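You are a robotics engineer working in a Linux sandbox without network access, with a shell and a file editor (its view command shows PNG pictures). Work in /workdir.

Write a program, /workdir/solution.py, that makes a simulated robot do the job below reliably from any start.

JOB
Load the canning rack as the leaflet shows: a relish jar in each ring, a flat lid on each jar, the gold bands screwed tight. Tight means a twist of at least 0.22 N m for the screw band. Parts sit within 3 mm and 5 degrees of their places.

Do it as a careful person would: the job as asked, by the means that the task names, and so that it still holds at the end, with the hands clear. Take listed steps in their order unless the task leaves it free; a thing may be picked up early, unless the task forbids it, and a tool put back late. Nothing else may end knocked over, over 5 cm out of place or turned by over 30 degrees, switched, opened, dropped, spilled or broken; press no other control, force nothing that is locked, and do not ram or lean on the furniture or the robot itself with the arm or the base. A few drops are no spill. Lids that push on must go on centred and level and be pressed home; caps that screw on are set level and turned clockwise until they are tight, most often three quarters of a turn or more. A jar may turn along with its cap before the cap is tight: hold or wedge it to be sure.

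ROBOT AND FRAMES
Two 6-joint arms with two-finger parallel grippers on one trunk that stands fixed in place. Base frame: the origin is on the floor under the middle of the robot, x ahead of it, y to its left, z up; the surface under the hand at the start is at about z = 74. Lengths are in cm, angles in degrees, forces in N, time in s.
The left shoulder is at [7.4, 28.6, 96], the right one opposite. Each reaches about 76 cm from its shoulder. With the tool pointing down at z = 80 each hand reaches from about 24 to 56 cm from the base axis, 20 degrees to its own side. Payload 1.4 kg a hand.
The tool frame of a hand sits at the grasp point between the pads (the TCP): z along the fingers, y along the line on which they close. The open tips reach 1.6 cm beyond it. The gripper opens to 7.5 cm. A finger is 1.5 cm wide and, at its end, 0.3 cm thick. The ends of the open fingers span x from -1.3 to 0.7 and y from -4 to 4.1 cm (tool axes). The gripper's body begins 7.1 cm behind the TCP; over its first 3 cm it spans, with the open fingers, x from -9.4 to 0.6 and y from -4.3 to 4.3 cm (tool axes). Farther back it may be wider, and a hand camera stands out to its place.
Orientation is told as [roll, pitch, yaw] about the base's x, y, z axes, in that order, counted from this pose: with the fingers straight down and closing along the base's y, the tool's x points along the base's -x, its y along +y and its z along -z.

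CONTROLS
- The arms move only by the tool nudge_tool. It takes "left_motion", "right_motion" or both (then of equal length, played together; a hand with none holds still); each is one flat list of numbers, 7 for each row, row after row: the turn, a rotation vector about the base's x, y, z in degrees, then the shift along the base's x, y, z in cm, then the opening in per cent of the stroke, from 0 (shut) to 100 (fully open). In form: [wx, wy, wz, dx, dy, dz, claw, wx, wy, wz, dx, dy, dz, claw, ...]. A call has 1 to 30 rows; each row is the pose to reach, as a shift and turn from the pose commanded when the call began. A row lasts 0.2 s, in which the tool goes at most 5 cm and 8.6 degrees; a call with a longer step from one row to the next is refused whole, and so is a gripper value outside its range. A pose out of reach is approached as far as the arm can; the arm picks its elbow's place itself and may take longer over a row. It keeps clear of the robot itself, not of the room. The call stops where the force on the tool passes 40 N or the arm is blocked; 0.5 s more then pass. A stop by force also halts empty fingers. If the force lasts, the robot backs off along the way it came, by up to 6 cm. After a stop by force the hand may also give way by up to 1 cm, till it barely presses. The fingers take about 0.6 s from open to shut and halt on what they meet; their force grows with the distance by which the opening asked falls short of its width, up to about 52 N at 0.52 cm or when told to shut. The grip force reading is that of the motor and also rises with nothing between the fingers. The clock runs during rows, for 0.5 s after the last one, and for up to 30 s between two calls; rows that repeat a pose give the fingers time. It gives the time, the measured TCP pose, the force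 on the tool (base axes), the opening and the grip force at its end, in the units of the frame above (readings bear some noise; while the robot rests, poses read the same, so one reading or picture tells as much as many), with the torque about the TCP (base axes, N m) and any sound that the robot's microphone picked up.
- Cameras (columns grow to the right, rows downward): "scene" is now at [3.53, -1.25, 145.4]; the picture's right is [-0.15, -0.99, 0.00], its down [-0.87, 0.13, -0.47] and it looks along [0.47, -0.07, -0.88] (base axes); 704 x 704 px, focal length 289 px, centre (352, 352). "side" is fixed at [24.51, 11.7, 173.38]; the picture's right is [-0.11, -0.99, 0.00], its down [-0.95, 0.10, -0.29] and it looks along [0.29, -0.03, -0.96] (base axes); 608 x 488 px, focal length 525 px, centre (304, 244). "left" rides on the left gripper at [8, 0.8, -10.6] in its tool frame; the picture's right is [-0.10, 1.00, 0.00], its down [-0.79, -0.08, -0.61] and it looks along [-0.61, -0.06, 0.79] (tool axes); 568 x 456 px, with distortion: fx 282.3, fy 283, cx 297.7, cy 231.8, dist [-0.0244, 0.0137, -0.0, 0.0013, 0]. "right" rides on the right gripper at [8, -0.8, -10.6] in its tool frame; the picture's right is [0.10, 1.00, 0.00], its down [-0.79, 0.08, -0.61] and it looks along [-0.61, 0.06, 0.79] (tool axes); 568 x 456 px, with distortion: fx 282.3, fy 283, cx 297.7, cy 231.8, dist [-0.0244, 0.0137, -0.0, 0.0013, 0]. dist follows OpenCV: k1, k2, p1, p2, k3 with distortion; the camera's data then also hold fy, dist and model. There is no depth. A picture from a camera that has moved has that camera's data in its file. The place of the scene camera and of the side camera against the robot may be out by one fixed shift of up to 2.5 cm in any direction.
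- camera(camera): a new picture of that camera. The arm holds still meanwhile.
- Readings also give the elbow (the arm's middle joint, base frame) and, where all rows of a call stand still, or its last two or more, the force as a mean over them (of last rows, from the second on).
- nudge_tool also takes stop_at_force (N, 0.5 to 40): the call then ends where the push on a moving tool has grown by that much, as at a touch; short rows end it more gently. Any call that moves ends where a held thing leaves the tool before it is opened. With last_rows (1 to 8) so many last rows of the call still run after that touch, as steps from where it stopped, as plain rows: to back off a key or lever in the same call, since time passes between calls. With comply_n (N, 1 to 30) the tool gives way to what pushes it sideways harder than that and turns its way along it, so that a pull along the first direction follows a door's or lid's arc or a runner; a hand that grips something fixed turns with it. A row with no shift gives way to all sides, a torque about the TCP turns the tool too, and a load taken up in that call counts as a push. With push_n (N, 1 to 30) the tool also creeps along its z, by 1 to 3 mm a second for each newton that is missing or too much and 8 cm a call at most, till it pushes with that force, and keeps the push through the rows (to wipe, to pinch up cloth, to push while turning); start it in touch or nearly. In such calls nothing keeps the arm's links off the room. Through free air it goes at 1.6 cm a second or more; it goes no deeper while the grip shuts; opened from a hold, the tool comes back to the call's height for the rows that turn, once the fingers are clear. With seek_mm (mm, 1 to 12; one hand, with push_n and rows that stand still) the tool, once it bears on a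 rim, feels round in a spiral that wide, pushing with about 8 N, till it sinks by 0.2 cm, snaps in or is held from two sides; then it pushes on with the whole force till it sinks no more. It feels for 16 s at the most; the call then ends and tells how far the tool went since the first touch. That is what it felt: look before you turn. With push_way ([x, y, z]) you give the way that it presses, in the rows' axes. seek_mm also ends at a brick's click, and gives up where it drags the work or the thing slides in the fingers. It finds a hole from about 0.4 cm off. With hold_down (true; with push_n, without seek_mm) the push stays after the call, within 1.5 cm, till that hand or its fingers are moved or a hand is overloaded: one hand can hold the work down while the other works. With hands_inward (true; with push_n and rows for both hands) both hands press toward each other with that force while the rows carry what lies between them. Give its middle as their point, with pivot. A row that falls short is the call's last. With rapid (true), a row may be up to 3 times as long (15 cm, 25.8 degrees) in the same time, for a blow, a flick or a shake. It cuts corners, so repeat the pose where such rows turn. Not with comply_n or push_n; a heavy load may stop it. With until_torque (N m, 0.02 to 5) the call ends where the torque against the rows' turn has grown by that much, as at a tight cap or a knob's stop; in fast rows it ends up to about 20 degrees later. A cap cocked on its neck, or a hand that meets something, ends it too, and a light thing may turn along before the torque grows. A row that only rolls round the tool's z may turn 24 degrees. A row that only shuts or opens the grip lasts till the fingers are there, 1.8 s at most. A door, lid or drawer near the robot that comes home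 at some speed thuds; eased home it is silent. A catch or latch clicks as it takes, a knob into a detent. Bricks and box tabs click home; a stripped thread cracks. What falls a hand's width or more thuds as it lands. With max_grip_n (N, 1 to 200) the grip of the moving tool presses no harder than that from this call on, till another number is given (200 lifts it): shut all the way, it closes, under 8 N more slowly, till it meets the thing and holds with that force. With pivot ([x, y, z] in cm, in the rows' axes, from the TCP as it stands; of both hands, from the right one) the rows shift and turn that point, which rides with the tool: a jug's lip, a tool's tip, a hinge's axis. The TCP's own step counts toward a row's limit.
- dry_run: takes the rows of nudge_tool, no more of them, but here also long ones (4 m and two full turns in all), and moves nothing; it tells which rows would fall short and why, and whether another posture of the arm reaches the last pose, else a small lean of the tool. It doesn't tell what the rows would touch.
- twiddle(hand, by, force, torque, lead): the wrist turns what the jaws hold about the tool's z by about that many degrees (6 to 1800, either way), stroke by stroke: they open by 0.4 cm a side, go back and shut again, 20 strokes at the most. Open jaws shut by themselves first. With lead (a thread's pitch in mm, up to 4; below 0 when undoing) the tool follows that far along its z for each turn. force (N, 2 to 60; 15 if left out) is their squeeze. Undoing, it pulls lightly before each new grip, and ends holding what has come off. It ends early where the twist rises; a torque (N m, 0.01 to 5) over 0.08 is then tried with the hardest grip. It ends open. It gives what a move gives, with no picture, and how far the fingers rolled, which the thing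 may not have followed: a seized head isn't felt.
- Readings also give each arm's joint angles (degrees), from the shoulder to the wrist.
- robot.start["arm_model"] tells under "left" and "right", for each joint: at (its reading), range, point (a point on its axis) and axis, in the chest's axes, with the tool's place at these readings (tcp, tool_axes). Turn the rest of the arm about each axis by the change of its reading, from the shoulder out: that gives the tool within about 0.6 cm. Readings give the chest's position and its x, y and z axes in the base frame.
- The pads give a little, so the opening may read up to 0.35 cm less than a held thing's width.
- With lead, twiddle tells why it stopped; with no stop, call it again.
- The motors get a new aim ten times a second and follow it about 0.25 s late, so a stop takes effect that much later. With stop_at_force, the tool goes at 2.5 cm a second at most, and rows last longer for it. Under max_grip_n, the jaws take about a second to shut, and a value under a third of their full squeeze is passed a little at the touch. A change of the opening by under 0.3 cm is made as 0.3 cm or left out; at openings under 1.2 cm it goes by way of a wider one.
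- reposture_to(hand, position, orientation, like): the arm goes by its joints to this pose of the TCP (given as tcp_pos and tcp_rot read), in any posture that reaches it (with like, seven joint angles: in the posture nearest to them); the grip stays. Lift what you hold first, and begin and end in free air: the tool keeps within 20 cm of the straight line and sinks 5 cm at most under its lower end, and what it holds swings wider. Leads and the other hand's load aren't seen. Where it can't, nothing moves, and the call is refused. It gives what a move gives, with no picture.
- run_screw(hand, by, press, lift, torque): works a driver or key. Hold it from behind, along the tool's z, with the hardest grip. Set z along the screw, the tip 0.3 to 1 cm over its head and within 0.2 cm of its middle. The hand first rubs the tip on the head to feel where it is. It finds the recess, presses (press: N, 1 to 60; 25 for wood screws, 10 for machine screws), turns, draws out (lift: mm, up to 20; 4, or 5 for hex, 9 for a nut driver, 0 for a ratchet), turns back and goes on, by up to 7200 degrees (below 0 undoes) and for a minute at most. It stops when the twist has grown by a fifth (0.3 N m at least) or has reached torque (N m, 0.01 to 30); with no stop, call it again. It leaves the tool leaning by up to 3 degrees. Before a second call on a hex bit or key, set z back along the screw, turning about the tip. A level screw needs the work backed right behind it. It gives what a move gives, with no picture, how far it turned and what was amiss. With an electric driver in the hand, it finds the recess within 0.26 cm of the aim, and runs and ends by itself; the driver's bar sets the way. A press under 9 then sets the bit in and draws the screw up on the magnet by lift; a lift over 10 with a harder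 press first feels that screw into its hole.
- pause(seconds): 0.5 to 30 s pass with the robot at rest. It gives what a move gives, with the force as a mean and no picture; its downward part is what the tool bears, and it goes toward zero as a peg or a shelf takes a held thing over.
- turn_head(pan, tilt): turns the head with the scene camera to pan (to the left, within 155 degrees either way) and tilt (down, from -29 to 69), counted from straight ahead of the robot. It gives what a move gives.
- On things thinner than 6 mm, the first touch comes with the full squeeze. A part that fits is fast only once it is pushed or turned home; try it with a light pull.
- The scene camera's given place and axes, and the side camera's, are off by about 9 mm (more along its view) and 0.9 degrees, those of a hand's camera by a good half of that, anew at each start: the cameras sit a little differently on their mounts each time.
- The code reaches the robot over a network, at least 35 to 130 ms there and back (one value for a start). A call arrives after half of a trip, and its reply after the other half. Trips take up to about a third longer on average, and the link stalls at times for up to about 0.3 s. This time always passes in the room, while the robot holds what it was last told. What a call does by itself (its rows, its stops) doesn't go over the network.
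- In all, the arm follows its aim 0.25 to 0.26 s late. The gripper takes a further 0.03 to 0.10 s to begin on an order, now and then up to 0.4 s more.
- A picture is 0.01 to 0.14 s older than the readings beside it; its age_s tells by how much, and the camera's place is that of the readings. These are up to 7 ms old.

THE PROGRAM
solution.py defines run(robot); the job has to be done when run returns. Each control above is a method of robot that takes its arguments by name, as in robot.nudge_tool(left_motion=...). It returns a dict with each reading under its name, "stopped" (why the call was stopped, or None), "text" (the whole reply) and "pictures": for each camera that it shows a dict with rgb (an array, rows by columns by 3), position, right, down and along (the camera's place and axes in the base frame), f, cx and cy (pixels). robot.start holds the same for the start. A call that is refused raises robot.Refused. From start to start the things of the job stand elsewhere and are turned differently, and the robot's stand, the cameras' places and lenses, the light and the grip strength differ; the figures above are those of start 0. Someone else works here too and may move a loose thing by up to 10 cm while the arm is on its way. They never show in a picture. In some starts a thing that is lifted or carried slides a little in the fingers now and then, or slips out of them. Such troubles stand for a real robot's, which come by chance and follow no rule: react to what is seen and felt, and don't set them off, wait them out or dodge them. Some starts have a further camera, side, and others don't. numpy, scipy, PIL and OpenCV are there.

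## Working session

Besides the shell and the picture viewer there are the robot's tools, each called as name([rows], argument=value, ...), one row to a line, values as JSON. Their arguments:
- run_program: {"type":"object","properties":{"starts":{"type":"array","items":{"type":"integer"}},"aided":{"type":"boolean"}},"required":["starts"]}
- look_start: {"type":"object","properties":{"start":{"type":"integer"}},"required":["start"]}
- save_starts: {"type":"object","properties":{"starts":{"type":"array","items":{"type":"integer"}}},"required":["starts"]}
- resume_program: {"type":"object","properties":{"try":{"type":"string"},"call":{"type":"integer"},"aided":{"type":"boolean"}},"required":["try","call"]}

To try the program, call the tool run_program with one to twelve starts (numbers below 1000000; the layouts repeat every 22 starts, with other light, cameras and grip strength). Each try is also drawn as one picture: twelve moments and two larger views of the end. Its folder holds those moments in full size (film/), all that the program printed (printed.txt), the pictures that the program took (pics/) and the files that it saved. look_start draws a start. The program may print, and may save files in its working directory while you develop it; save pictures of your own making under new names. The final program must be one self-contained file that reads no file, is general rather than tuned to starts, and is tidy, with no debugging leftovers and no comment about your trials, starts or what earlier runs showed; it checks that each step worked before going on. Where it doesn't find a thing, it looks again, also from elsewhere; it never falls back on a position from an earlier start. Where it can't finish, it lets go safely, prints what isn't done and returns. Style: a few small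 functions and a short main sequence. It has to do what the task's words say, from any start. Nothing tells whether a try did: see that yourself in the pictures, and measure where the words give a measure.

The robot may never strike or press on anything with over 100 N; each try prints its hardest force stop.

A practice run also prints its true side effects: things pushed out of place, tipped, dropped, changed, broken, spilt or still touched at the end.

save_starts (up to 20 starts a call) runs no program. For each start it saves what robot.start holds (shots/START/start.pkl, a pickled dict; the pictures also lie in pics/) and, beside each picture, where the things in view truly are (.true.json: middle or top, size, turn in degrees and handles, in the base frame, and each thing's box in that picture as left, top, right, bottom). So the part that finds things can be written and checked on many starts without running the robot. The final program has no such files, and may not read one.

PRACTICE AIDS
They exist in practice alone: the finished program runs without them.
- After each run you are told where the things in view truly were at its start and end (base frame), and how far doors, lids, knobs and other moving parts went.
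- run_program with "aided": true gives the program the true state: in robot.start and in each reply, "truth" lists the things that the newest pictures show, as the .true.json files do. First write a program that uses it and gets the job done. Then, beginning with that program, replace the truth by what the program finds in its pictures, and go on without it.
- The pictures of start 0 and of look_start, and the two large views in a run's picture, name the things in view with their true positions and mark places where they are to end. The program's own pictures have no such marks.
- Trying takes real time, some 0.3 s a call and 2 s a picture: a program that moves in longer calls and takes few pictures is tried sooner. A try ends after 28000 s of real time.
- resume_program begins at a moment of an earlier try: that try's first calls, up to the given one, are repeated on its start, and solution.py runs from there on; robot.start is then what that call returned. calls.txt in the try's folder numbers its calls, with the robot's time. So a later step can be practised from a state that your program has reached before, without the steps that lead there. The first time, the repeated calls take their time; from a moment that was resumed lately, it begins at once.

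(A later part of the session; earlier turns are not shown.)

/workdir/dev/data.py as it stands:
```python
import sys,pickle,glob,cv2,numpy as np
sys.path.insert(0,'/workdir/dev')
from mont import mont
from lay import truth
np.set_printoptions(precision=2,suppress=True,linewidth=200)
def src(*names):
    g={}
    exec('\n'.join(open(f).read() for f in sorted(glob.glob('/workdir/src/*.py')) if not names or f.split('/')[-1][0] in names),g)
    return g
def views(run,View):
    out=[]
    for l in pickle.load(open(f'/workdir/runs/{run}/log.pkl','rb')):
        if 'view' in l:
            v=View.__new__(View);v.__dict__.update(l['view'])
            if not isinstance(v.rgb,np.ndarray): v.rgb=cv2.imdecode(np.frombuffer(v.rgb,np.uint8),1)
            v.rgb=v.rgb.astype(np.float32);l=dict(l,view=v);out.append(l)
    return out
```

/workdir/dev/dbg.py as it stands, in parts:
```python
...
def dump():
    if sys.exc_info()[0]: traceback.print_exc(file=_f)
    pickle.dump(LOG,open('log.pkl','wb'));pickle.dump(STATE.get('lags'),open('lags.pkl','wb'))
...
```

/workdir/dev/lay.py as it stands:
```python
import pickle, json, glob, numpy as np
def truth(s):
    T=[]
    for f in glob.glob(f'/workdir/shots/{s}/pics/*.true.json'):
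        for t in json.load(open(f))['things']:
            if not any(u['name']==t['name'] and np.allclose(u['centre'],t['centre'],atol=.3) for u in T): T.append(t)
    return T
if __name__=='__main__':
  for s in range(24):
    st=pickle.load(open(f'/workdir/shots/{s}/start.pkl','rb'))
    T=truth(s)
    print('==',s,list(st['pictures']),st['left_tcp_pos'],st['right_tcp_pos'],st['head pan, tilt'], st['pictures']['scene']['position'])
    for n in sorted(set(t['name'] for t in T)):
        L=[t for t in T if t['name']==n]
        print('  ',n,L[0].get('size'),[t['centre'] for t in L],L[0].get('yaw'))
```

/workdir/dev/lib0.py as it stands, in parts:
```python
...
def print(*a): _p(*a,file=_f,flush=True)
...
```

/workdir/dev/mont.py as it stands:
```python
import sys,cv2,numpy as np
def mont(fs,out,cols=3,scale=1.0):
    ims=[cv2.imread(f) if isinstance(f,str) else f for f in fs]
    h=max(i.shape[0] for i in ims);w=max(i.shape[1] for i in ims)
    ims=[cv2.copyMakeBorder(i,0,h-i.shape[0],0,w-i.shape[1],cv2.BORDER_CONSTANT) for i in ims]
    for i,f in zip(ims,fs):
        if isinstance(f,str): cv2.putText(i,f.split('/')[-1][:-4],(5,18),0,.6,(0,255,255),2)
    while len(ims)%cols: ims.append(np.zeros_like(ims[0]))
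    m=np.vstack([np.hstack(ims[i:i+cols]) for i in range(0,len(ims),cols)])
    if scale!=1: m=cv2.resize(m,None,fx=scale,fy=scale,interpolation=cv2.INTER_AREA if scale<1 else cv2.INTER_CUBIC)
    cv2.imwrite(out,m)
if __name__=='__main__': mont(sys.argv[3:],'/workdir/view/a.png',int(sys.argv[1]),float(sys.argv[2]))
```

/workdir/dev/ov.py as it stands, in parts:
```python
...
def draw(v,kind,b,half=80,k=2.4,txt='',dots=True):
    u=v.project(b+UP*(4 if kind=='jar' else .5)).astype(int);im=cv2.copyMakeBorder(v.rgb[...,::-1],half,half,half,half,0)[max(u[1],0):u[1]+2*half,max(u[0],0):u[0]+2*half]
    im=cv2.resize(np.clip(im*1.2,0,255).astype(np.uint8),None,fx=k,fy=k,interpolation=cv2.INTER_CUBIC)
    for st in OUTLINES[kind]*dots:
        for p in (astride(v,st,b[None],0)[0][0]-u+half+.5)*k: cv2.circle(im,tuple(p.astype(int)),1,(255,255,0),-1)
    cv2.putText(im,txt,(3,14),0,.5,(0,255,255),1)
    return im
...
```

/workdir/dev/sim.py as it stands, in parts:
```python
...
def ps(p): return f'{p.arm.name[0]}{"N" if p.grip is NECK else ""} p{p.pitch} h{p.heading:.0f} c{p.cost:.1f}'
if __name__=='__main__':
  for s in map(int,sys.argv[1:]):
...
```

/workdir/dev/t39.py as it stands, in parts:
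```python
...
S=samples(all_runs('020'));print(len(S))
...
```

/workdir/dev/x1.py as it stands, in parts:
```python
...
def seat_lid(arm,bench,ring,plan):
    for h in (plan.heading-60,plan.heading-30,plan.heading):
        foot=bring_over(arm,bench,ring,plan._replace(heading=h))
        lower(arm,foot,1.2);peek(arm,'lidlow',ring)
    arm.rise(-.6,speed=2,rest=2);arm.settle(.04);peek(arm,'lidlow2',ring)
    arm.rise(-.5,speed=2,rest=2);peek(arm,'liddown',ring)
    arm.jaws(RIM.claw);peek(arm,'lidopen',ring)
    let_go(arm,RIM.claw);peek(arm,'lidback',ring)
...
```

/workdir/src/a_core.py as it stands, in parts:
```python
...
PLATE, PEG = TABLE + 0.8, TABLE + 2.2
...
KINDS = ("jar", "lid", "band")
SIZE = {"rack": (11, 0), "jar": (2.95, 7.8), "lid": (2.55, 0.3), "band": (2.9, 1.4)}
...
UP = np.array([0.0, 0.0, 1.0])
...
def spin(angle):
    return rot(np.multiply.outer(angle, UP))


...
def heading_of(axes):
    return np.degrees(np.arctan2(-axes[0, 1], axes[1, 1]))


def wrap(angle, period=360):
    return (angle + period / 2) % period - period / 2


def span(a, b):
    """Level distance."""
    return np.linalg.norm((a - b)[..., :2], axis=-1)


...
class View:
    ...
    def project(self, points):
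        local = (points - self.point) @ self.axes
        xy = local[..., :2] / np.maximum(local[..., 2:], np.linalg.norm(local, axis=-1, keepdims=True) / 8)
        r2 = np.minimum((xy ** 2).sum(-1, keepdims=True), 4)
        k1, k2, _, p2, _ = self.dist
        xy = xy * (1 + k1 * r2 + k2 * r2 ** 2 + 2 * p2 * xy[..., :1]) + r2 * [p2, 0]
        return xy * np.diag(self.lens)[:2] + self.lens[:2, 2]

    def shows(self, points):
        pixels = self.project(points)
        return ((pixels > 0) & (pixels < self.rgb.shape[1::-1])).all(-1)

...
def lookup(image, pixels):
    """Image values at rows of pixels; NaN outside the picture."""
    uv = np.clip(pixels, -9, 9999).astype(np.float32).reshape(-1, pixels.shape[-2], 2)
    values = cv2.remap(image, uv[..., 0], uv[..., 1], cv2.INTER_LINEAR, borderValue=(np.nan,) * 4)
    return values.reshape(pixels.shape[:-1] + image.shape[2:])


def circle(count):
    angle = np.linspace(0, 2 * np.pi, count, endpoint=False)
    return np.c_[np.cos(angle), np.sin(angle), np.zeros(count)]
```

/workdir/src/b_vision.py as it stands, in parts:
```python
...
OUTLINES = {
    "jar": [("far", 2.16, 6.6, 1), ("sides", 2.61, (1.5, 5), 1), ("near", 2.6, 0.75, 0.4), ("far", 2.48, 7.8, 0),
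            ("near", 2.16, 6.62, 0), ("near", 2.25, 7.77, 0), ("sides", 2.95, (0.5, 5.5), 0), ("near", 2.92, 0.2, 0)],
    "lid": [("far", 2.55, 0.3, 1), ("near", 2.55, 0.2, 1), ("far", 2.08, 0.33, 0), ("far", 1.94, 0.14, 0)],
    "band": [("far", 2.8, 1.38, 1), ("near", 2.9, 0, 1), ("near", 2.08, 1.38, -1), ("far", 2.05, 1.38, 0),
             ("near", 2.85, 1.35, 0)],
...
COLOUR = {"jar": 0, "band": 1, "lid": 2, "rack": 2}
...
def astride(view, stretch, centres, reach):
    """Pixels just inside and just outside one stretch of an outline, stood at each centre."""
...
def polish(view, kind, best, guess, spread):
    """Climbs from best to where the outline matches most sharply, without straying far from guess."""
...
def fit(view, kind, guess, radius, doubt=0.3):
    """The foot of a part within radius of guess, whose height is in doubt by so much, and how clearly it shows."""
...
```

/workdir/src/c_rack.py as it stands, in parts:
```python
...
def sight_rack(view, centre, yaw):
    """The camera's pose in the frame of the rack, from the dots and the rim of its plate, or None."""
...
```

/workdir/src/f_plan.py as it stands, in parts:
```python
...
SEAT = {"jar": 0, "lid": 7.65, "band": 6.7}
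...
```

resume_program(try="026_start0", call=190, aided=true)

```text
start 0: the program ran to its end; ended at 704 s after 272 calls; force stops 0; side effects: cn band4 is still touched; picture: runs/027_start0/film.png
truly, at the start (base frame, cm): canning rack middle [57.5, 0.4, 76.6], turned -138.0 degrees; relish jar middle [54.5, 22.4, 77.9], turned 130.0 degrees; flat lid middle [29.4, -5.8, 76.4], turned -131.0 degrees; relish jar middle [65.8, 25.9, 77.9], turned 83.0 degrees; flat lid middle [23.8, -12.3, 76.4], turned -131.0 degrees; relish jar middle [38.2, 7.5, 77.9], turned -98.0 degrees; flat lid middle [35.7, -11.3, 76.4], turned -131.0 degrees; relish jar middle [76.9, 13.0, 77.9], turned -154.0 degrees; flat lid middle [30.1, -17.8, 76.4], turned -131.0 degrees; screw band middle [48.0, -18.1, 74.7], turned 134.0 degrees; screw band middle [33.1, -27.4, 74.7], turned -138.0 degrees; screw band middle [55.4, -31.4, 74.7], turned -160.0 degrees; screw band middle [41.8, -33.6, 74.7], turned 142.0 degrees; peg board middle [29.7, -11.8, 75.1], turned -131.0 degrees; white pizza box lid flap middle [21.6, -31.4, 74.1], turned to 0.0 degrees (shut 90.0, open 0.0); white pizza box lid middle [14.1, -38.9, 74.1], turned to 0.0 degrees (shut 90.0, open 0.0)
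truly, at the end (base frame, cm): canning rack middle [49.0, -2.7, 76.6], turned -163.0 degrees; relish jar middle [52.4, 3.4, 78.7], turned 88.0 degrees; flat lid middle [43.3, 0.4, 82.6], turned -76.0 degrees; relish jar middle [46.0, -8.9, 78.7], turned 26.0 degrees; flat lid middle [46.0, -8.8, 82.6], turned -119.0 degrees; relish jar middle [55.6, -6.5, 79.3], turned -155.0 degrees; flat lid middle [56.2, -7.7, 83.0], turned -114.0 degrees; relish jar middle [43.3, 0.4, 78.7], turned 160.0 degrees; flat lid middle [52.6, 3.3, 82.7], turned -62.0 degrees; screw band middle [48.0, -18.1, 74.7], turned 134.0 degrees; screw band middle [33.1, -27.4, 74.7], turned -138.0 degrees; screw band middle [55.4, -31.4, 74.7], turned -160.0 degrees; screw band middle [56.6, -7.6, 83.3], turned -165.0 degrees; canning leaflet middle [80.7, -16.4, 87.3], turned -136.0 degrees; peg board middle [29.7, -11.8, 75.1], turned -131.0 degrees; white pizza box lid flap middle [21.6, -31.4, 74.1], turned to 0.0 degrees (shut 90.0, open 0.0)
truly, parts that move: white pizza box lid flap turns from 90 (shut) to 0 (open) degrees: 0 at the start, 0 to 0 on the way, 0 at the end; white pizza box lid turns from 90 (shut) to 0 (open) degrees: 0 at the start, 0 to 0 on the way, 0 at the end; white pizza box right lid wing turns from 90 (shut) to 0 (open) degrees: 0 at the start, 0 to 0 on the way, 0 at the end; white pizza box left lid wing turns from 90 (shut) to 0 (open) degrees: 0 at the start, 0 to 0 on the way, 0 at the end
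something holds the right hand back
```

resume_program(try="026_start7", call=457, aided=true)

```text
start 7: the program ran to its end; ended at 912 s after 18 calls; force stops 0; side effects: cn rack is still touched; picture: runs/028_start7/film.png
truly, at the start (base frame, cm): canning rack middle [38.5, 35.0, 76.6], turned -90.0 degrees; relish jar middle [29.0, 68.9, 77.9], turned 149.0 degrees; flat lid middle [25.0, 16.4, 76.4], turned -98.0 degrees; relish jar middle [50.0, 54.5, 77.9], turned 26.0 degrees; flat lid middle [23.9, 7.9, 76.4], turned -98.0 degrees; relish jar middle [47.7, 66.3, 77.9], turned -29.0 degrees; flat lid middle [33.4, 15.3, 76.4], turned -98.0 degrees; relish jar middle [22.0, 44.0, 77.9], turned 96.0 degrees; flat lid middle [32.2, 6.7, 76.4], turned -98.0 degrees; screw band middle [54.7, 32.9, 74.7], turned 20.0 degrees; screw band middle [45.1, 2.1, 74.7], turned -110.0 degrees; screw band middle [58.9, 1.8, 74.7], turned -75.0 degrees; screw band middle [43.2, 12.9, 74.7], turned 70.0 degrees; peg board middle [28.6, 11.6, 75.1], turned -98.0 degrees; white pizza box lid flap middle [37.5, -6.9, 74.1], turned to 0.0 degrees (shut 90.0, open 0.0); white pizza box left lid wing middle [27.4, -17.2, 74.1], turned to 0.0 degrees (shut 90.0, open 0.0)
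truly, at the end (base frame, cm): canning rack middle [39.7, 30.8, 76.6], turned -145.0 degrees; relish jar middle [38.7, 24.1, 78.7], turned 161.0 degrees; flat lid middle [40.8, 37.4, 82.6], turned 123.0 degrees; relish jar middle [33.0, 31.8, 78.7], turned 53.0 degrees; flat lid middle [33.1, 31.8, 82.6], turned 109.0 degrees; relish jar middle [40.8, 37.4, 78.7], turned 27.0 degrees; flat lid middle [46.2, 29.6, 82.6], turned 132.0 degrees; relish jar middle [46.2, 29.6, 78.7], turned -169.0 degrees; flat lid middle [38.7, 24.1, 82.6], turned 116.0 degrees; screw band middle [40.8, 37.4, 82.2], turned -7.0 degrees; screw band middle [38.7, 24.1, 82.2], turned 5.0 degrees; screw band middle [33.0, 31.8, 82.3], turned 39.0 degrees; screw band middle [46.2, 29.6, 82.2], turned -151.0 degrees; canning leaflet middle [71.2, 35.9, 87.3], turned -90.0 degrees; white pizza box left side middle [26.4, -40.2, 74.1], turned to 0.0 degrees (shut 90.0, open 0.0); white pizza box left back ear middle [26.5, -28.6, 74.1], turned to 0.0 degrees (shut 90.0, open 0.0)
truly, parts that move: white pizza box lid flap turns from 90 (shut) to 0 (open) degrees: 0 at the start, 0 to 0 on the way, 0 at the end; white pizza box left lid wing turns from 90 (shut) to 0 (open) degrees: 0 at the start, 0 to 0 on the way, 0 at the end; white pizza box left side turns from 90 (shut) to 0 (open) degrees: 0 at the start, 0 to 0 on the way, 0 at the end; white pizza box left back ear turns from 90 (shut) to 0 (open) degrees: 0 at the start, 0 to 0 on the way, 0 at the end; white pizza box lid turns from 90 (shut) to 0 (open) degrees: 0 at the start, 0 to 0 on the way, 0 at the end; white pizza box right lid wing turns from 90 (shut) to 0 (open) degrees: 0 at the start, 0 to 0 on the way, 0 at the end
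the left arm stopped: stopped in row 7 (left hand): the held thing left the tool; the commanded pose is now the measured one
```

```bash
cd /workdir; cut -c1-230 runs/028_start7/out.txt | head -16; grep -vE "fit#|sight#|over:|note#|NEXT" runs/027_start0/out.txt | sed -E 's/ y-?[0-9]+//g; s/rack \[.*//; s/ +/ /g' | cut -c1-250 | head -64
```

```text
457 STEP [3, 3, 3, 3]
457 SLIDE l p10 h88 c-126.4 0 [40.68 34.26 74.73] 88 -> [38.   31.   74.73] -2
460    sight#0 True err [ 2.23 -0.88 -0.02] -1.7
465    shut w4.68 trim[-0.23 -0.03 -0.27]
467   slide [43.25 43.72 78.17] 73 miss [-0.43  0.56  0.  ] [0.15 0.5  4.05] w 4.65 [-3.2, 0.9, 1.8] 0.59 (array([38.6, 35. , 74.8]), -99.0, 0)
469   slide [45.29 42.05 78.17] 58 miss [-0.07  0.99  0.02] [ 1.49 -0.25  3.72] w 4.65 [-1.3, 1.9, 0.7] 0.39 (array([38.9, 34.6, 74.8]), -112.0, 0)
471   slide [46.96 39.78 78.17] 43 miss [ 0.37  1.36 -0.01] [ 1.77 -1.48  3.64] w 4.65 [-1.3, 1.9, -0.7] 0.35 (array([39.1, 33.9, 74.8]), -124.0, 0)
472    lag [0.81 1.44 0.01] None {'speed': 3, 'rest': 2}
473   slide [48.1  37.02 78.17] 28 miss [0.81 1.44 0.01] [ 1.49 -2.53  2.45] w 4.56 [-1.0, 2.8, -0.2] 0.11 (array([39.4, 32.7, 74.8]), -137.0, 0)
474    !! stopped in row 7 (left hand): the held thing left the tool; the commanded pose is now the measured one stopped in row 7 (left hand): the held thing left the tool; the commanded pose is now the measured one
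474 TROUBLE the left arm stopped: stopped in row 7 (left hand): the held thing left the tool; the commanded pose is now the measured one @ ['tighten_next', 'slide_rack', 'follow', 'follow', 'send']
Traceback (most recent call last):
  File "solution.py", line 1275, in run
    tighten_next(arms, bench)
    ~~~~~~~~~~~~^^^^^^^^^^^^^
  File "solution.py", line 1326, in g
190 STEP [1, 1, 1, 1]
193 plan r p35 h32 c5.1 -> r p35 h78 c5.7
202 shut w5.0 trim[0.17 0.13 0.09]
210 low jar [0.33 0.03 0. ] t0 lid [0.1 0.1 1. ] t0 
211 lidlow#3 z84.73 miss[ 0.03 -0.05 -0.13] jar [0.33 0.03 0. ] t0 lid [0.1 0.1 1. ] t0 
219 low jar [0.33 0.03 0. ] t0 lid [0. 0. 1.1] t1 
220 lidlow#5 z84.77 miss[-0.08 -0.02 -0.17] jar [0.33 0.03 0. ] t0 lid [0. 0. 1.1] t1 
225 low jar [0.33 0.03 0. ] t0 lid [-0.1 0.2 1.2] t0 
226 lidlow#7 z84.91 miss[-0. -0. -0.01] jar [0.33 0.03 0. ] t0 lid [-0.1 0.2 1.2] t0 
232 lidlow2#8 z84.30 miss[ 0.05 0.09 -0.02] jar [0.33 0.03 0. ] t0 lid [0. 0.2 0.6] t0 
234 liddown#9 z84.28 miss[0.1 0.14 0.46] jar [0.33 0.03 0. ] t0 lid [0.1 0.3 0.6] t0 
236 lidopen#10 z83.96 miss[0.01 0.1 0.14] jar [0.33 0.03 0. ] t0 lid [0. 0.2 0.1] t3 
239 lidback#11 z86.51 miss[-0.08 0.02 -0.99] jar [0.33 0.03 0. ] t0 lid [0. 0.2 0.1] t3 
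239 STEP [1, 1, 1, 2]
243 plan l p25 h-64 c4.4 -> l p25 h11 c5.5
255 shut w5.0 trim[-0.05 0.08 -0.08]
264 low jar [ 0.27 -0.07 0. ] t0 lid [0.1 0. 0.9] t0 
265 lidlow#15 z84.61 miss[-0.03 -0. -0.09] jar [ 0.27 -0.07 0. ] t0 lid [0.1 0. 0.9] t0 
270 low jar [ 0.27 -0.07 0. ] t0 lid [ 0.2 -0.1 1.1] t0 
271 lidlow#17 z84.77 miss[ 0.01 -0. 0.04] jar [ 0.27 -0.07 0. ] t0 lid [ 0.2 -0.1 1.1] t0 
278 low jar [ 0.27 -0.07 0. ] t0 lid [0.1 0. 1. ] t0 
279 lidlow#19 z84.69 miss[-0.05 0.04 -0.1 ] jar [ 0.27 -0.07 0. ] t0 lid [0.1 0. 1. ] t0 
285 lidlow2#20 z84.36 miss[ 0.06 -0.05 0.16] jar [ 0.27 -0.07 0. ] t0 lid [ 0.3 -0.1 0.7] t1 
287 liddown#21 z84.33 miss[0.1 0.03 0.64] jar [ 0.27 -0.07 0. ] t0 lid [0.3 0. 0.7] t1 
289 lidopen#22 z83.95 miss[ 0.07 -0.06 0.25] jar [0.17 0.23 0. ] t0 lid [ 0.3 -0.1 0.1] t3 
292 lidback#23 z86.50 miss[-0.22 0.13 -1.27] jar [0.17 0.23 0. ] t0 lid [ 0.3 -0.1 0.1] t3 
292 STEP [2, 1, 1, 2]
296 plan r p20 h46 c4.1 -> r p20 h106 c4.1
302 shut w5.0 trim[ 0.11 0. -0.13]
311 low jar [0.27 0.07 0. ] t0 lid [-0.2 0. 0.9] t1 
312 lidlow#27 z84.77 miss[-0.06 -0.13 -0.11] jar [0.27 0.07 0. ] t0 lid [-0.1 0. 0.9] t0 
319 low jar [0.27 0.07 0. ] t0 lid [-0.2 0.1 1.1] t0 
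320 lidlow#29 z84.87 miss[-0.01 -0.02 -0.1 ] jar [0.27 0.07 0. ] t0 lid [-0.2 0.1 1.1] t0 
329 low jar [0.27 0.07 0. ] t0 lid [-0.2 0.1 0.8] t1 
330 lidlow#31 z84.63 miss[-0.02 -0.08 -0.27] jar [0.27 0.07 0. ] t0 lid [-0.2 0.1 0.8] t1 
336 lidlow2#32 z84.29 miss[-0.03 -0. -0.01] jar [0.27 0.07 0. ] t0 lid [-0.2 0.1 0.5] t0 
338 liddown#33 z84.24 miss[-0. -0. 0.44] jar [0.27 0.07 0. ] t0 lid [-0.2 0.1 0.5] t0 
340 lidopen#34 z84.28 miss[0.08 0.08 0.48] jar [0.27 0.07 0. ] t0 lid [-0.1 0.2 0.1] t3 
343 lidback#35 z87.46 miss[-0.21 0.03 -0.57] jar [0.27 0.07 0. ] t0 lid [-0.1 0.2 0.1] t3 
343 STEP [2, 2, 1, 2]
346 plan r p20 h85 c5.1 -> r p20 h104 c3.9
352 shut w4.96 trim[-0.12 -0.07 -0.17]
361 low jar [ 0.13 -0.13 0. ] t0 lid [-0.1 0. 1.1] t0 
362 lidlow#39 z84.85 miss[-0.03 -0.02 -0.08] jar [ 0.13 -0.13 0. ] t0 lid [-0.1 0. 1.1] t0 
367 low jar [ 0.13 -0.13 0. ] t0 lid [-0.1 0.1 1.2] t0 
368 lidlow#41 z84.96 miss[-0.01 0.02 0.01] jar [ 0.13 -0.13 0. ] t0 lid [-0.1 0.1 1.2] t0 
376 low jar [ 0.13 -0.13 0. ] t0 lid [-0.1 0. 1. ] t0 
377 lidlow#43 z84.77 miss[ 0.02 -0.04 -0.19] jar [ 0.13 -0.13 0. ] t0 lid [-0.1 0. 1. ] t0 
383 lidlow2#44 z84.28 miss[-0.01 -0.01 -0.07] jar [ 0.13 -0.13 0. ] t0 lid [-0.1 0. 0.5] t0 
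385 liddown#45 z84.27 miss[0.01 0.07 0.42] jar [ 0.13 -0.13 0. ] t0 lid [-0.1 0.1 0.5] t0 
387 lidopen#46 z84.24 miss[0.04 0.09 0.38] jar [ 0.13 -0.13 0. ] t0 lid [ 0. 0. -0.] t0 
390 lidback#47 z87.74 miss[-0.09 0.14 -0.34] jar [ 0.13 -0.13 0. ] t0 lid [ 0. 0. -0.] t0 
390 STEP [2, 2, 2, 2]
393 plan r p30 h-7 c0.5 -> r p30 h63 c5.9
402 shut w5.66 trim[0.13 0.06 0.05]
411 low jar [0.33 0.03 0. ] t0 lid [0. 0.2 0.1] t3 band [0.3 0.4 2.5] t0 
412 bandlow#51 z85.84 miss[0.06 0.03 0.1 ] jar [0.33 0.03 0. ] t0 lid [0. 0.2 0.1] t3 band [0.3 0.4 2.5] t0 
423 low jar [0.33 0.03 0. ] t0 lid [0. 0.2 0.1] t3 band [0.2 0.4 2.2] t0 
424 bandlow#53 z85.62 miss[ 0.04 -0.03 -0.07] jar [0.33 0.03 0. ] t0 lid [0. 0.2 0.1] t3 band [0.2 0.4 2.2] t0 
432 low jar [0.33 0.03 0. ] t0 lid [0. 0.2 0.1] t3 band [0.2 0.6 1.8] t0 
433 bandlow#55 z85.28 miss[ 0.02 -0.03 -0.05] jar [0.33 0.03 0. ] t0 lid [0. 0.2 0.1] t3 band [0.2 0.6 1.8] t0 
437 banddown#56 z84.69 miss[ 0.07 -0.09 0.35] jar [0.33 0.03 0. ] t0 lid [-0.1 0. -0. ] t0 band [0.4 0.1 1.3] t0 
440 spiral#57 z84.53 miss[-0.27 -0.21 0.19] jar [ 0.03 -0.17 0. ] t0 lid [ 0.1 0. -0. ] t0 band [0.5 0.1 1.2] t0 
446 bandlow#58 z85.59 miss[0.09 0.07 0.25] jar [ 0.03 -0.17 0. ] t0 lid [-0.1 -0.1 -0. ] t0 band [0.8 0.3 2.2] t1 
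```

```bash
cd /workdir; grep -vE "fit#|sight#|over:|note#|NEXT" runs/027_start0/out.txt | sed -E 's/ y-?[0-9]+//g; s/rack \[.*//; s/ +/ /g' | cut -c1-330 | sed -n '65,72p'; cd dev; python3 ov.py full 027_start0 7 9 11 31 33 35 55 56
```

```text
453 banddown#59 z84.94 miss[0.1 0.14 0.61] jar [ 0.03 -0.17 0. ] t0 lid [-0.1 -0.1 -0. ] t0 band [0.1 0.4 1.6] t1 
454 !! None the right tool went since the first touch: [0.11, 0.35, -0.29]
455 seek#60 z84.13 miss[ 0.52 0.44 -0.2 ] jar [0.23 0.13 0. ] t0 lid [ 0. 0.1 -0. ] t0 band [0.2 0.7 1.1] t7 
456 lag [-0.63 -0.63 -2.09] band {'speed': 3}
459 TROUBLE something holds the right hand back @ ['load_next', 'seat_band', 'settle']
460 lag [-0.23 -0.35 -2.6 ] band {}
460 SETDOWN [ 57. -18. 74.] 33.24051991518721
461 lag [-0.25 8.49 6.06] band {'speed': 10}
```

View /workdir/view/a.png

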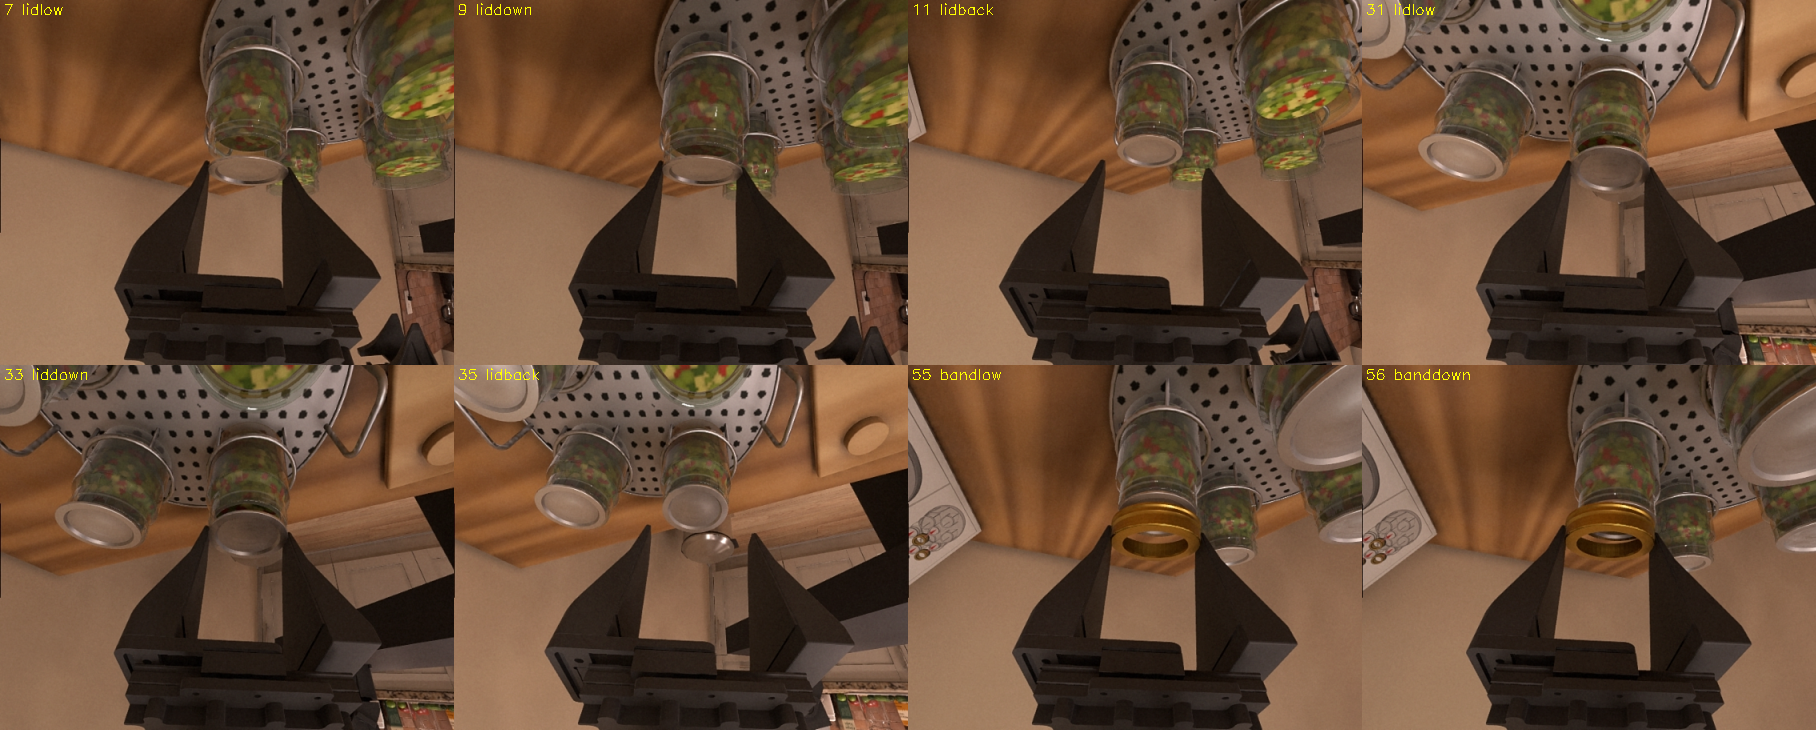

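```bash
cd /workdir/dev; cat data.py | head -40; cat > t41.py <<'E'
from data import *
globals().update(src())
NAMES={'jar':'relish jar','lid':'flat lid','band':'screw band','rack':'canning rack'};H={'jar':3.9,'lid':.15,'band':.7,'rack':1.8}
def anchored(l):
    "view put in the true frame by its sight of the rack"
    v=l['view'];T=[t for t in l['truth'] if t['name']==NAMES['rack']]
    if not T or not l.get('rack'): return None
    c,y,held=l['rack'];seen=sight_rack(v,c,y)
    if not seen: return None
    yaw=y+wrap(T[0]['yaw']-y,90);w=copy.copy(v);C=np.array(T[0]['centre'])-UP*1.8
    w.point,w.axes=C+spin(yaw)@seen[0],spin(yaw)@seen[1];return w
def truth(l,kind,p):
    T=[dict(t,foot=np.array(t['centre'])-UP*H[kind]) for t in l['truth'] if t['name']==NAMES[kind]]
    return min(T,key=lambda t:np.linalg.norm(t['foot']-p)) if T else None
if __name__=='__main__':
  out=[]
  for r in ['026_start0','026_start1','026_start6','026_start7','026_start9','027_start0','024_start13']:
    for i,l in enumerate(views(r,View)):
        if not l.get('load'): continue
        w=anchored(l)
        if not w: continue
        v=l['view'];kind,held=l['load'];p,A=v.tool;foot=w.point+w.axes@v.axes.T@(p+A@held-v.point)
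        jobs=[('held',kind,truth(l,kind,foot))]
        if kind!='jar':
            for u in KINDS[:KINDS.index(kind)]: jobs.append(('under'+kind,u,truth(l,u,np.r_[foot[:2],PLATE+SEAT[u]])))
        for tag,k,t in jobs:
            if not t or span(t['foot'],foot)>2 or t['tilt']>1: continue
            f,s=fit(w,k,t['foot'],.6,.3);d=t['foot']-w.point;h=np.degrees(np.arctan2(d[1],d[0]));e=(f-t['foot'])@spin(h)
            out.append((tag,k,r,i,l['tag'],np.degrees(np.arctan2(-d[2]-SIZE[k][1],np.hypot(*d[:2]))),np.linalg.norm(d),e,s))
  pickle.dump(out,open('/tmp/o41.pkl','wb'))
  import itertools
  key=lambda o:(o[0],o[1],o[4]=='bring_over',int(o[5]//15)*15)
  for k,g in itertools.groupby(sorted(out,key=key),key):
    g=list(g);E=np.array([o[7] for o in g]);print(k,len(g),'dist %.0f'%np.mean([o[6] for o in g]),'mean',E.mean(0).round(2),'sd',E.std(0).round(2),'s %.2f'%np.mean([o[8] for o in g]))
E
time python3 t41.py
```

```text
import sys,pickle,glob,cv2,numpy as np
sys.path.insert(0,'/workdir/dev')
from mont import mont
from lay import truth
np.set_printoptions(precision=2,suppress=True,linewidth=200)
def src(*names):
    g={}
    exec('\n'.join(open(f).read() for f in sorted(glob.glob('/workdir/src/*.py')) if not names or f.split('/')[-1][0] in names),g)
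    return g
def views(run,View):
    out=[]
    for l in pickle.load(open(f'/workdir/runs/{run}/log.pkl','rb')):
        if 'view' in l:
            v=View.__new__(View);v.__dict__.update(l['view'])
            if not isinstance(v.rgb,np.ndarray): v.rgb=cv2.imdecode(np.frombuffer(v.rgb,np.uint8),1)
            v.rgb=v.rgb.astype(np.float32);l=dict(l,view=v);out.append(l)
    return outTraceback (most recent call last):
  File "/workdir/dev/t41.py", line 18, in <module>
    for i,l in enumerate(views(r,View)):
                         ~~~~~^^^^^^^^
  File "/workdir/dev/data.py", line 12, in views
    for l in pickle.load(open(f'/workdir/runs/{run}/log.pkl','rb')):
                         ~~~~^^^^^^^^^^^^^^^^^^^^^^^^^^^^^^^^^^^^^
FileNotFoundError: [Errno 2] No such file or directory: '/workdir/runs/024_start13/log.pkl'

real	0m32.129s
user	0m31.734s
sys	0m0.498s
```

```bash
cd /workdir/dev; sed -i "s/,'024_start13'//" t41.py; time python3 t41.py; nproc
```

```text
('held', 'band', False, 15) 7 dist 15 mean [-0.14  0.01  0.06] sd [0.05 0.06 0.06] s 0.81
('held', 'band', True, 0) 1 dist 14 mean [ 0.09 -0.01 -0.03] sd [0. 0. 0.] s 0.79
('held', 'band', True, 15) 5 dist 15 mean [-0.23  0.06  0.19] sd [0.1  0.06 0.16] s 0.80
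('held', 'band', True, 30) 5 dist 15 mean [-0.08  0.03  0.05] sd [0.12 0.12 0.04] s 0.77
('held', 'jar', True, -15) 5 dist 16 mean [-0.03  0.03 -0.03] sd [0.06 0.05 0.05] s 0.49
('held', 'jar', True, 0) 5 dist 16 mean [-0.01 -0.   -0.02] sd [0.04 0.03 0.05] s 0.51
('held', 'jar', True, 15) 10 dist 17 mean [ 0.02 -0.01  0.01] sd [0.04 0.05 0.04] s 0.52
('held', 'jar', True, 30) 2 dist 18 mean [-0.06  0.03  0.04] sd [0.01 0.07 0.02] s 0.61
('held', 'lid', False, 15) 7 dist 14 mean [-0.05 -0.    0.04] sd [0.04 0.07 0.05] s 0.72
('held', 'lid', False, 30) 14 dist 15 mean [-0.04 -0.    0.02] sd [0.05 0.04 0.05] s 0.72
('held', 'lid', True, 15) 4 dist 15 mean [-0.14 -0.    0.09] sd [0.07 0.06 0.08] s 0.70
('held', 'lid', True, 30) 22 dist 14 mean [-0.03 -0.02  0.03] sd [0.08 0.07 0.08] s 0.73
('underband', 'jar', False, 15) 3 dist 20 mean [-0.05  0.02 -0.01] sd [0.05 0.02 0.08] s 0.44
('underband', 'jar', False, 30) 5 dist 21 mean [-0.    0.01 -0.06] sd [0.06 0.02 0.1 ] s 0.41
('underband', 'jar', True, 30) 6 dist 23 mean [ 0.1  -0.04  0.05] sd [0.16 0.04 0.19] s 0.44
('underband', 'jar', True, 45) 5 dist 26 mean [ 0.22  0.02 -0.01] sd [0.08 0.07 0.02] s 0.51
('underband', 'lid', False, 15) 3 dist 15 mean [ 0.43 -0.2   0.08] sd [0.46 0.23 0.16] s 0.37
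('underband', 'lid', False, 30) 2 dist 15 mean [-0.05  0.01  0.04] sd [0.11 0.06 0.15] s 0.28
('underband', 'lid', True, 30) 3 dist 17 mean [-0.03  0.03  0.06] sd [0.17 0.03 0.1 ] s 0.70
('underband', 'lid', True, 45) 4 dist 19 mean [ 0.04  0.07 -0.04] sd [0.09 0.05 0.05] s 0.80
('underlid', 'jar', False, 15) 6 dist 19 mean [-0.06  0.02  0.04] sd [0.03 0.03 0.04] s 0.47
('underlid', 'jar', False, 30) 18 dist 20 mean [-0.04  0.01  0.09] sd [0.21 0.06 0.09] s 0.43
('underlid', 'jar', True, 30) 4 dist 23 mean [-0.  0. -0.] sd [0.06 0.04 0.11] s 0.49
('underlid', 'jar', True, 45) 22 dist 26 mean [-0.01  0.01 -0.01] sd [0.08 0.05 0.09] s 0.55
2
real	0m33.262s
user	0m32.827s
sys	0m0.615s
```

```bash
cd /workdir/dev; cat > t42.py <<'E'
from t41 import *
from ov import draw
D=[]
for r in ['026_start0','026_start1','026_start6','026_start7','026_start9','027_start0']:
    for i,l in enumerate(views(r,View)):
        w=anchored(l) if l['tag']!='scene' else None
        if not w: continue
        for t in l['truth']:
            for k in KINDS:
                if t['name']==NAMES[k] and t['tilt']<2:
                    f=np.array(t['centre'])-UP*H[k]
                    if np.linalg.norm(f-w.point)<27 and w.shows(f+UP*SIZE[k][1]+circle(8)*3).all():
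                        D.append((k,r,i,l['tag'],l.get('load') and l['load'][0],l['rack'][2],f,w.point,w.axes))
pickle.dump(D,open('/tmp/o42.pkl','wb'));print(len(D))
L=views('027_start0',View);ims=[]
for k,r,i,tag,load,held,f,p,A in D:
    if r=='027_start0' and (k,i) in [('band',51),('band',53),('band',55),('band',56),('band',50),('band',52)]:
        v=L[i]['view'];v.point,v.axes=p,A;ims.append(draw(v,k,f,half=75,k=4,txt=str(i))[::-1,::-1])
mont(ims,'/workdir/view/a.png',3)
E
python3 t42.py
```

```text
485
```

View /workdir/view/a.png

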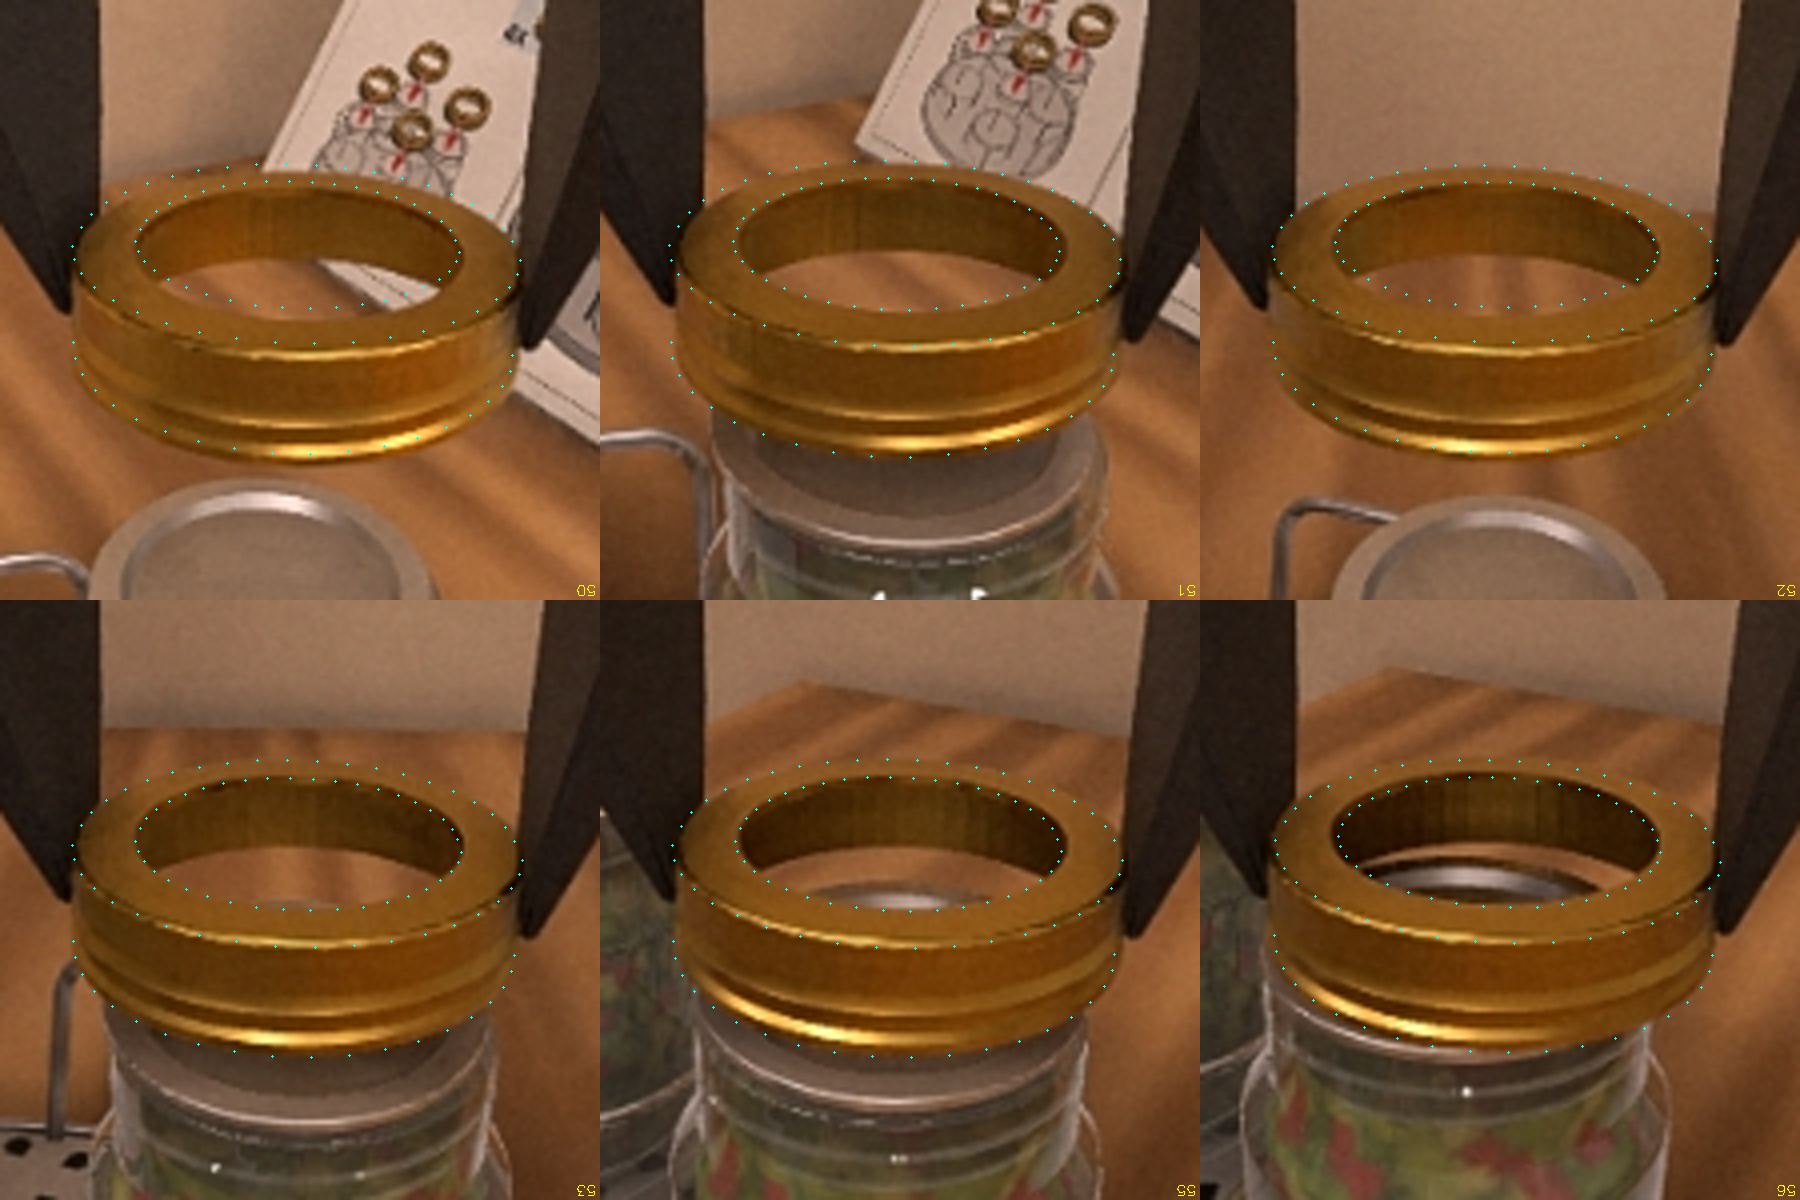

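```bash
cd /workdir/dev; cat > t43.py <<'E'
from t41 import *
D=pickle.load(open('/tmp/o42.pkl','rb'));LL={};S=[]
for k,r,i,tag,load,held,f,p,A in D:
    if k!='jar' or abs(f[2]-PLATE)>.15: continue
    l=LL.setdefault(r,None) or LL.__setitem__(r,views(r,View)) or LL[r];l=l[i];v=copy.copy(l['view']);v.point,v.axes=p,A
    lid=truth(l,'lid',f+UP*7.65);band=truth(l,'band',f+UP*6.7)
    if not lid or np.linalg.norm(lid['foot']-f-UP*7.65)>1.6: continue
    loc=v.project(f+UP*7)
    if abs(loc[0]-290)>70: continue
    S.append((r,i,v,f,bool(band and np.linalg.norm(band['foot']-f-UP*6.7)<1)))
print(len(S),sum(s[4] for s in S))
pickle.dump([(r,i,v.point,v.axes,f,b) for r,i,v,f,b in S],open('/tmp/o43.pkl','wb'))
R=np.arange(2.0,3.5,.04);Z=np.arange(0,8.2,.06);M=np.zeros((2,len(Z),len(R)));N=np.zeros(2);side=[]
for r,i,v,f,b in S:
    d=f+UP*6-v.point;g=int(np.degrees(np.arctan2(-d[2],np.hypot(*d[:2])))>40);N[g]+=1
    for j,rad in enumerate(R):
        inner,outer=astride(v,('near',rad,0,0),f+np.outer(Z,UP),.01);n=(outer-inner)@[1,1j]
        M[g,:,j]+=np.nan_to_num((lookup(v.edges,inner/2+outer/2)@[1,-1j]*(n/abs(n))**2).real).mean(1)
    row=[]
    for h in ((.5,2),(3.3,4.5),(4.5,5.5),(5.5,6),(6,6.5),(6.5,7.5)):
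        q=[]
        for rad in R:
            inner,outer=astride(v,('sides',rad,h,0),f[None],.01);n=(outer-inner)@[1,1j];q.append(np.nan_to_num((lookup(v.edges,inner/2+outer/2)@[1,-1j]*(n/abs(n))**2).real).mean())
        row.append(q)
    side.append(row)
M/=N[:,None,None];print(N)
from scipy.ndimage import maximum_filter
m=M.mean(0)
for z,j in sorted(np.argwhere((m==maximum_filter(m,(5,9)))&(m>.2)),key=lambda a:-m[tuple(a)])[:12]: print('near r%.2f z%.2f'%(R[j],Z[z]),M[:,z,j])
side=np.mean(side,0)
for h,q in zip(((.5,2),(3.3,4.5),(4.5,5.5),(5.5,6),(6,6.5),(6.5,7.5)),side): print(h,[(round(R[j],2),round(q[j],2)) for j in range(1,len(R)-1) if q[j]>max(q[j-1],q[j+1],.2)])
E
python3 t43.py | sed 's/np.float64//g'
```

```text
78 11
[26. 52.]
near r3.00 z1.92 [0.44 0.51]
near r2.52 z7.98 [0.47 0.44]
near r2.20 z6.60 [0.44 0.47]
near r3.36 z2.52 [0.44 0.46]
near r2.20 z7.74 [0.49 0.41]
near r2.52 z7.68 [0.37 0.51]
near r2.64 z1.26 [0.35 0.49]
near r2.56 z0.78 [0.35 0.47]
near r2.92 z0.12 [0.4  0.41]
near r2.92 z1.20 [0.34 0.47]
near r2.52 z7.26 [0.41 0.38]
near r2.96 z5.64 [0.36 0.4 ]
(0.5, 2) [((2.6), (0.46)), ((2.92), (0.56)), ((3.28), (0.35))]
(3.3, 4.5) [((2.6), (0.44)), ((2.96), (0.54))]
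(4.5, 5.5) [((2.6), (0.41)), ((2.96), (0.45))]
(5.5, 6) [((2.32), (0.26)), ((2.52), (0.34)), ((2.96), (0.36))]
(6, 6.5) [((2.4), (0.37)), ((2.52), (0.38)), ((2.88), (0.27))]
(6.5, 7.5) [((2.6), (0.42))]
```

```bash
cd /workdir/dev; cat > t44.py <<'E'
from t41 import *
L=views('027_start0',View)
OUTLINES['topped']=[("sides",2.6,(3.3,5.5),0),("sides",2.95,(.5,5.5),0),("near",2.2,6.6,0),("near",2.96,5.64,0),("near",2.92,.12,0),("sides",2.6,(6.5,7.3),0)]
COLOUR['topped']=0
for i,l in enumerate(L):
    if l['tag']=='bring_over' and L[i+1]['tag'].endswith('low'):
        v=l['view'];h=spin(heading_of(v.tool[1]));kind=l['load'][0];F=l['fits'];held,under=F[-2][4],F[-1][4];u=F[-1][0]
        th,tu=truth(l,kind,held)['foot'],truth(l,u,under)['foot']
        m=L[i+1];w=m['view'];p,A=w.tool;g=p+A@m['load'][1];lh,lu=truth(m,kind,g)['foot'],truth(m,u,under)['foot'];lj=truth(m,'jar',under*[1,1,0]+UP*PLATE)['foot']
        f,s=fit(w,kind,g,.3,.25);j,sj=polish(w,'topped',np.r_[under[:2],l['rack'][0][2]],np.r_[under[:2],l['rack'][0][2]],[.5,.5,.25])
        print(kind,l['arm'][0],'hover vis',((held-under)-(th-tu))@h,'descent',((lh-th)-(g-held))@h,'low true',(lh-lu)@h,'| low vis',((f-j)-(lh-lj))@h,'%.2f'%sj)
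E
python3 t44.py
```

```text
lid r hover vis [-0.1  -0.02  0.09] descent [-0.01 -0.   -0.01] low true [0.13 0.06 8.65] | low vis [-0.03  0.03  0.04] 0.53
lid r hover vis [-0.11 -0.05  0.02] descent [-0.08 -0.22  0.04] low true [0.   0.   8.75] | low vis [-0.02  0.03  0.03] 0.55
lid r hover vis [-0.11 -0.06  0.05] descent [-0.02 -0.03 -0.02] low true [0.17 0.14 8.85] | low vis [ 0.   -0.03 -0.  ] 0.56
lid l hover vis [-0.07  0.08  0.08] descent [-0.1   0.14 -0.07] low true [0.07 0.08 8.55] | low vis [-0.03  0.03  0.09] 0.53
lid l hover vis [-0.05 -0.    0.11] descent [ 0.02 -0.12 -0.  ] low true [ 0.22 -0.03  8.75] | low vis [-0.01 -0.   -0.06] 0.48
lid l hover vis [-0.04 -0.02  0.06] descent [-0.03 -0.07 -0.03] low true [ 0.1  -0.02  8.65] | low vis [-0.07  0.    0.2 ] 0.49
lid r hover vis [ 0.06 -0.02  0.02] descent [ 0.05 -0.05 -0.13] low true [-0.07  0.07  8.55] | low vis [-0.01  0.01 -0.  ] 0.49
lid r hover vis [ 0.06 -0.07  0.02] descent [0.07 0.02 0.05] low true [0.05 0.22 8.75] | low vis [-0.   -0.11 -0.06] 0.48
lid r hover vis [-0.15 -0.09  0.07] descent [-0.07 -0.06 -0.01] low true [0.15 0.17 8.45] | low vis [-0.03 -0.03 -0.11] 0.50
lid r hover vis [ 0.04  0.04 -0.03] descent [-0.02 -0.   -0.04] low true [-0.07  0.07  8.75] | low vis [-0.01 -0.02  0.05] 0.50
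lid r hover vis [ 0.08 -0.05 -0.04] descent [ 0.05 -0.06 -0.03] low true [0.07 0.12 8.85] | low vis [ 0.02 -0.02 -0.01] 0.55
lid r hover vis [-0.   -0.06 -0.01] descent [-0.08 -0.03 -0.05] low true [0.02 0.1  8.65] | low vis [ 0.05 -0.03 -0.11] 0.56
band r hover vis [-0.25 -0.1   0.02] descent [-0.03 -0.02  0.03] low true [0.31 0.19 1.45] | low vis [-0.04 -0.06 -0.05] 0.55
band r hover vis [-0.27  0.02  0.09] descent [-0.01  0.01 -0.01] low true [0.28 0.06 1.15] | low vis [-0.07 -0.04  0.01] 0.61
band r hover vis [-0.46 -0.02  0.27] descent [-0.07 -0.14 -0.01] low true [0.45 0.01 0.75] | low vis [-0.19 -0.12  0.09] 0.58
```

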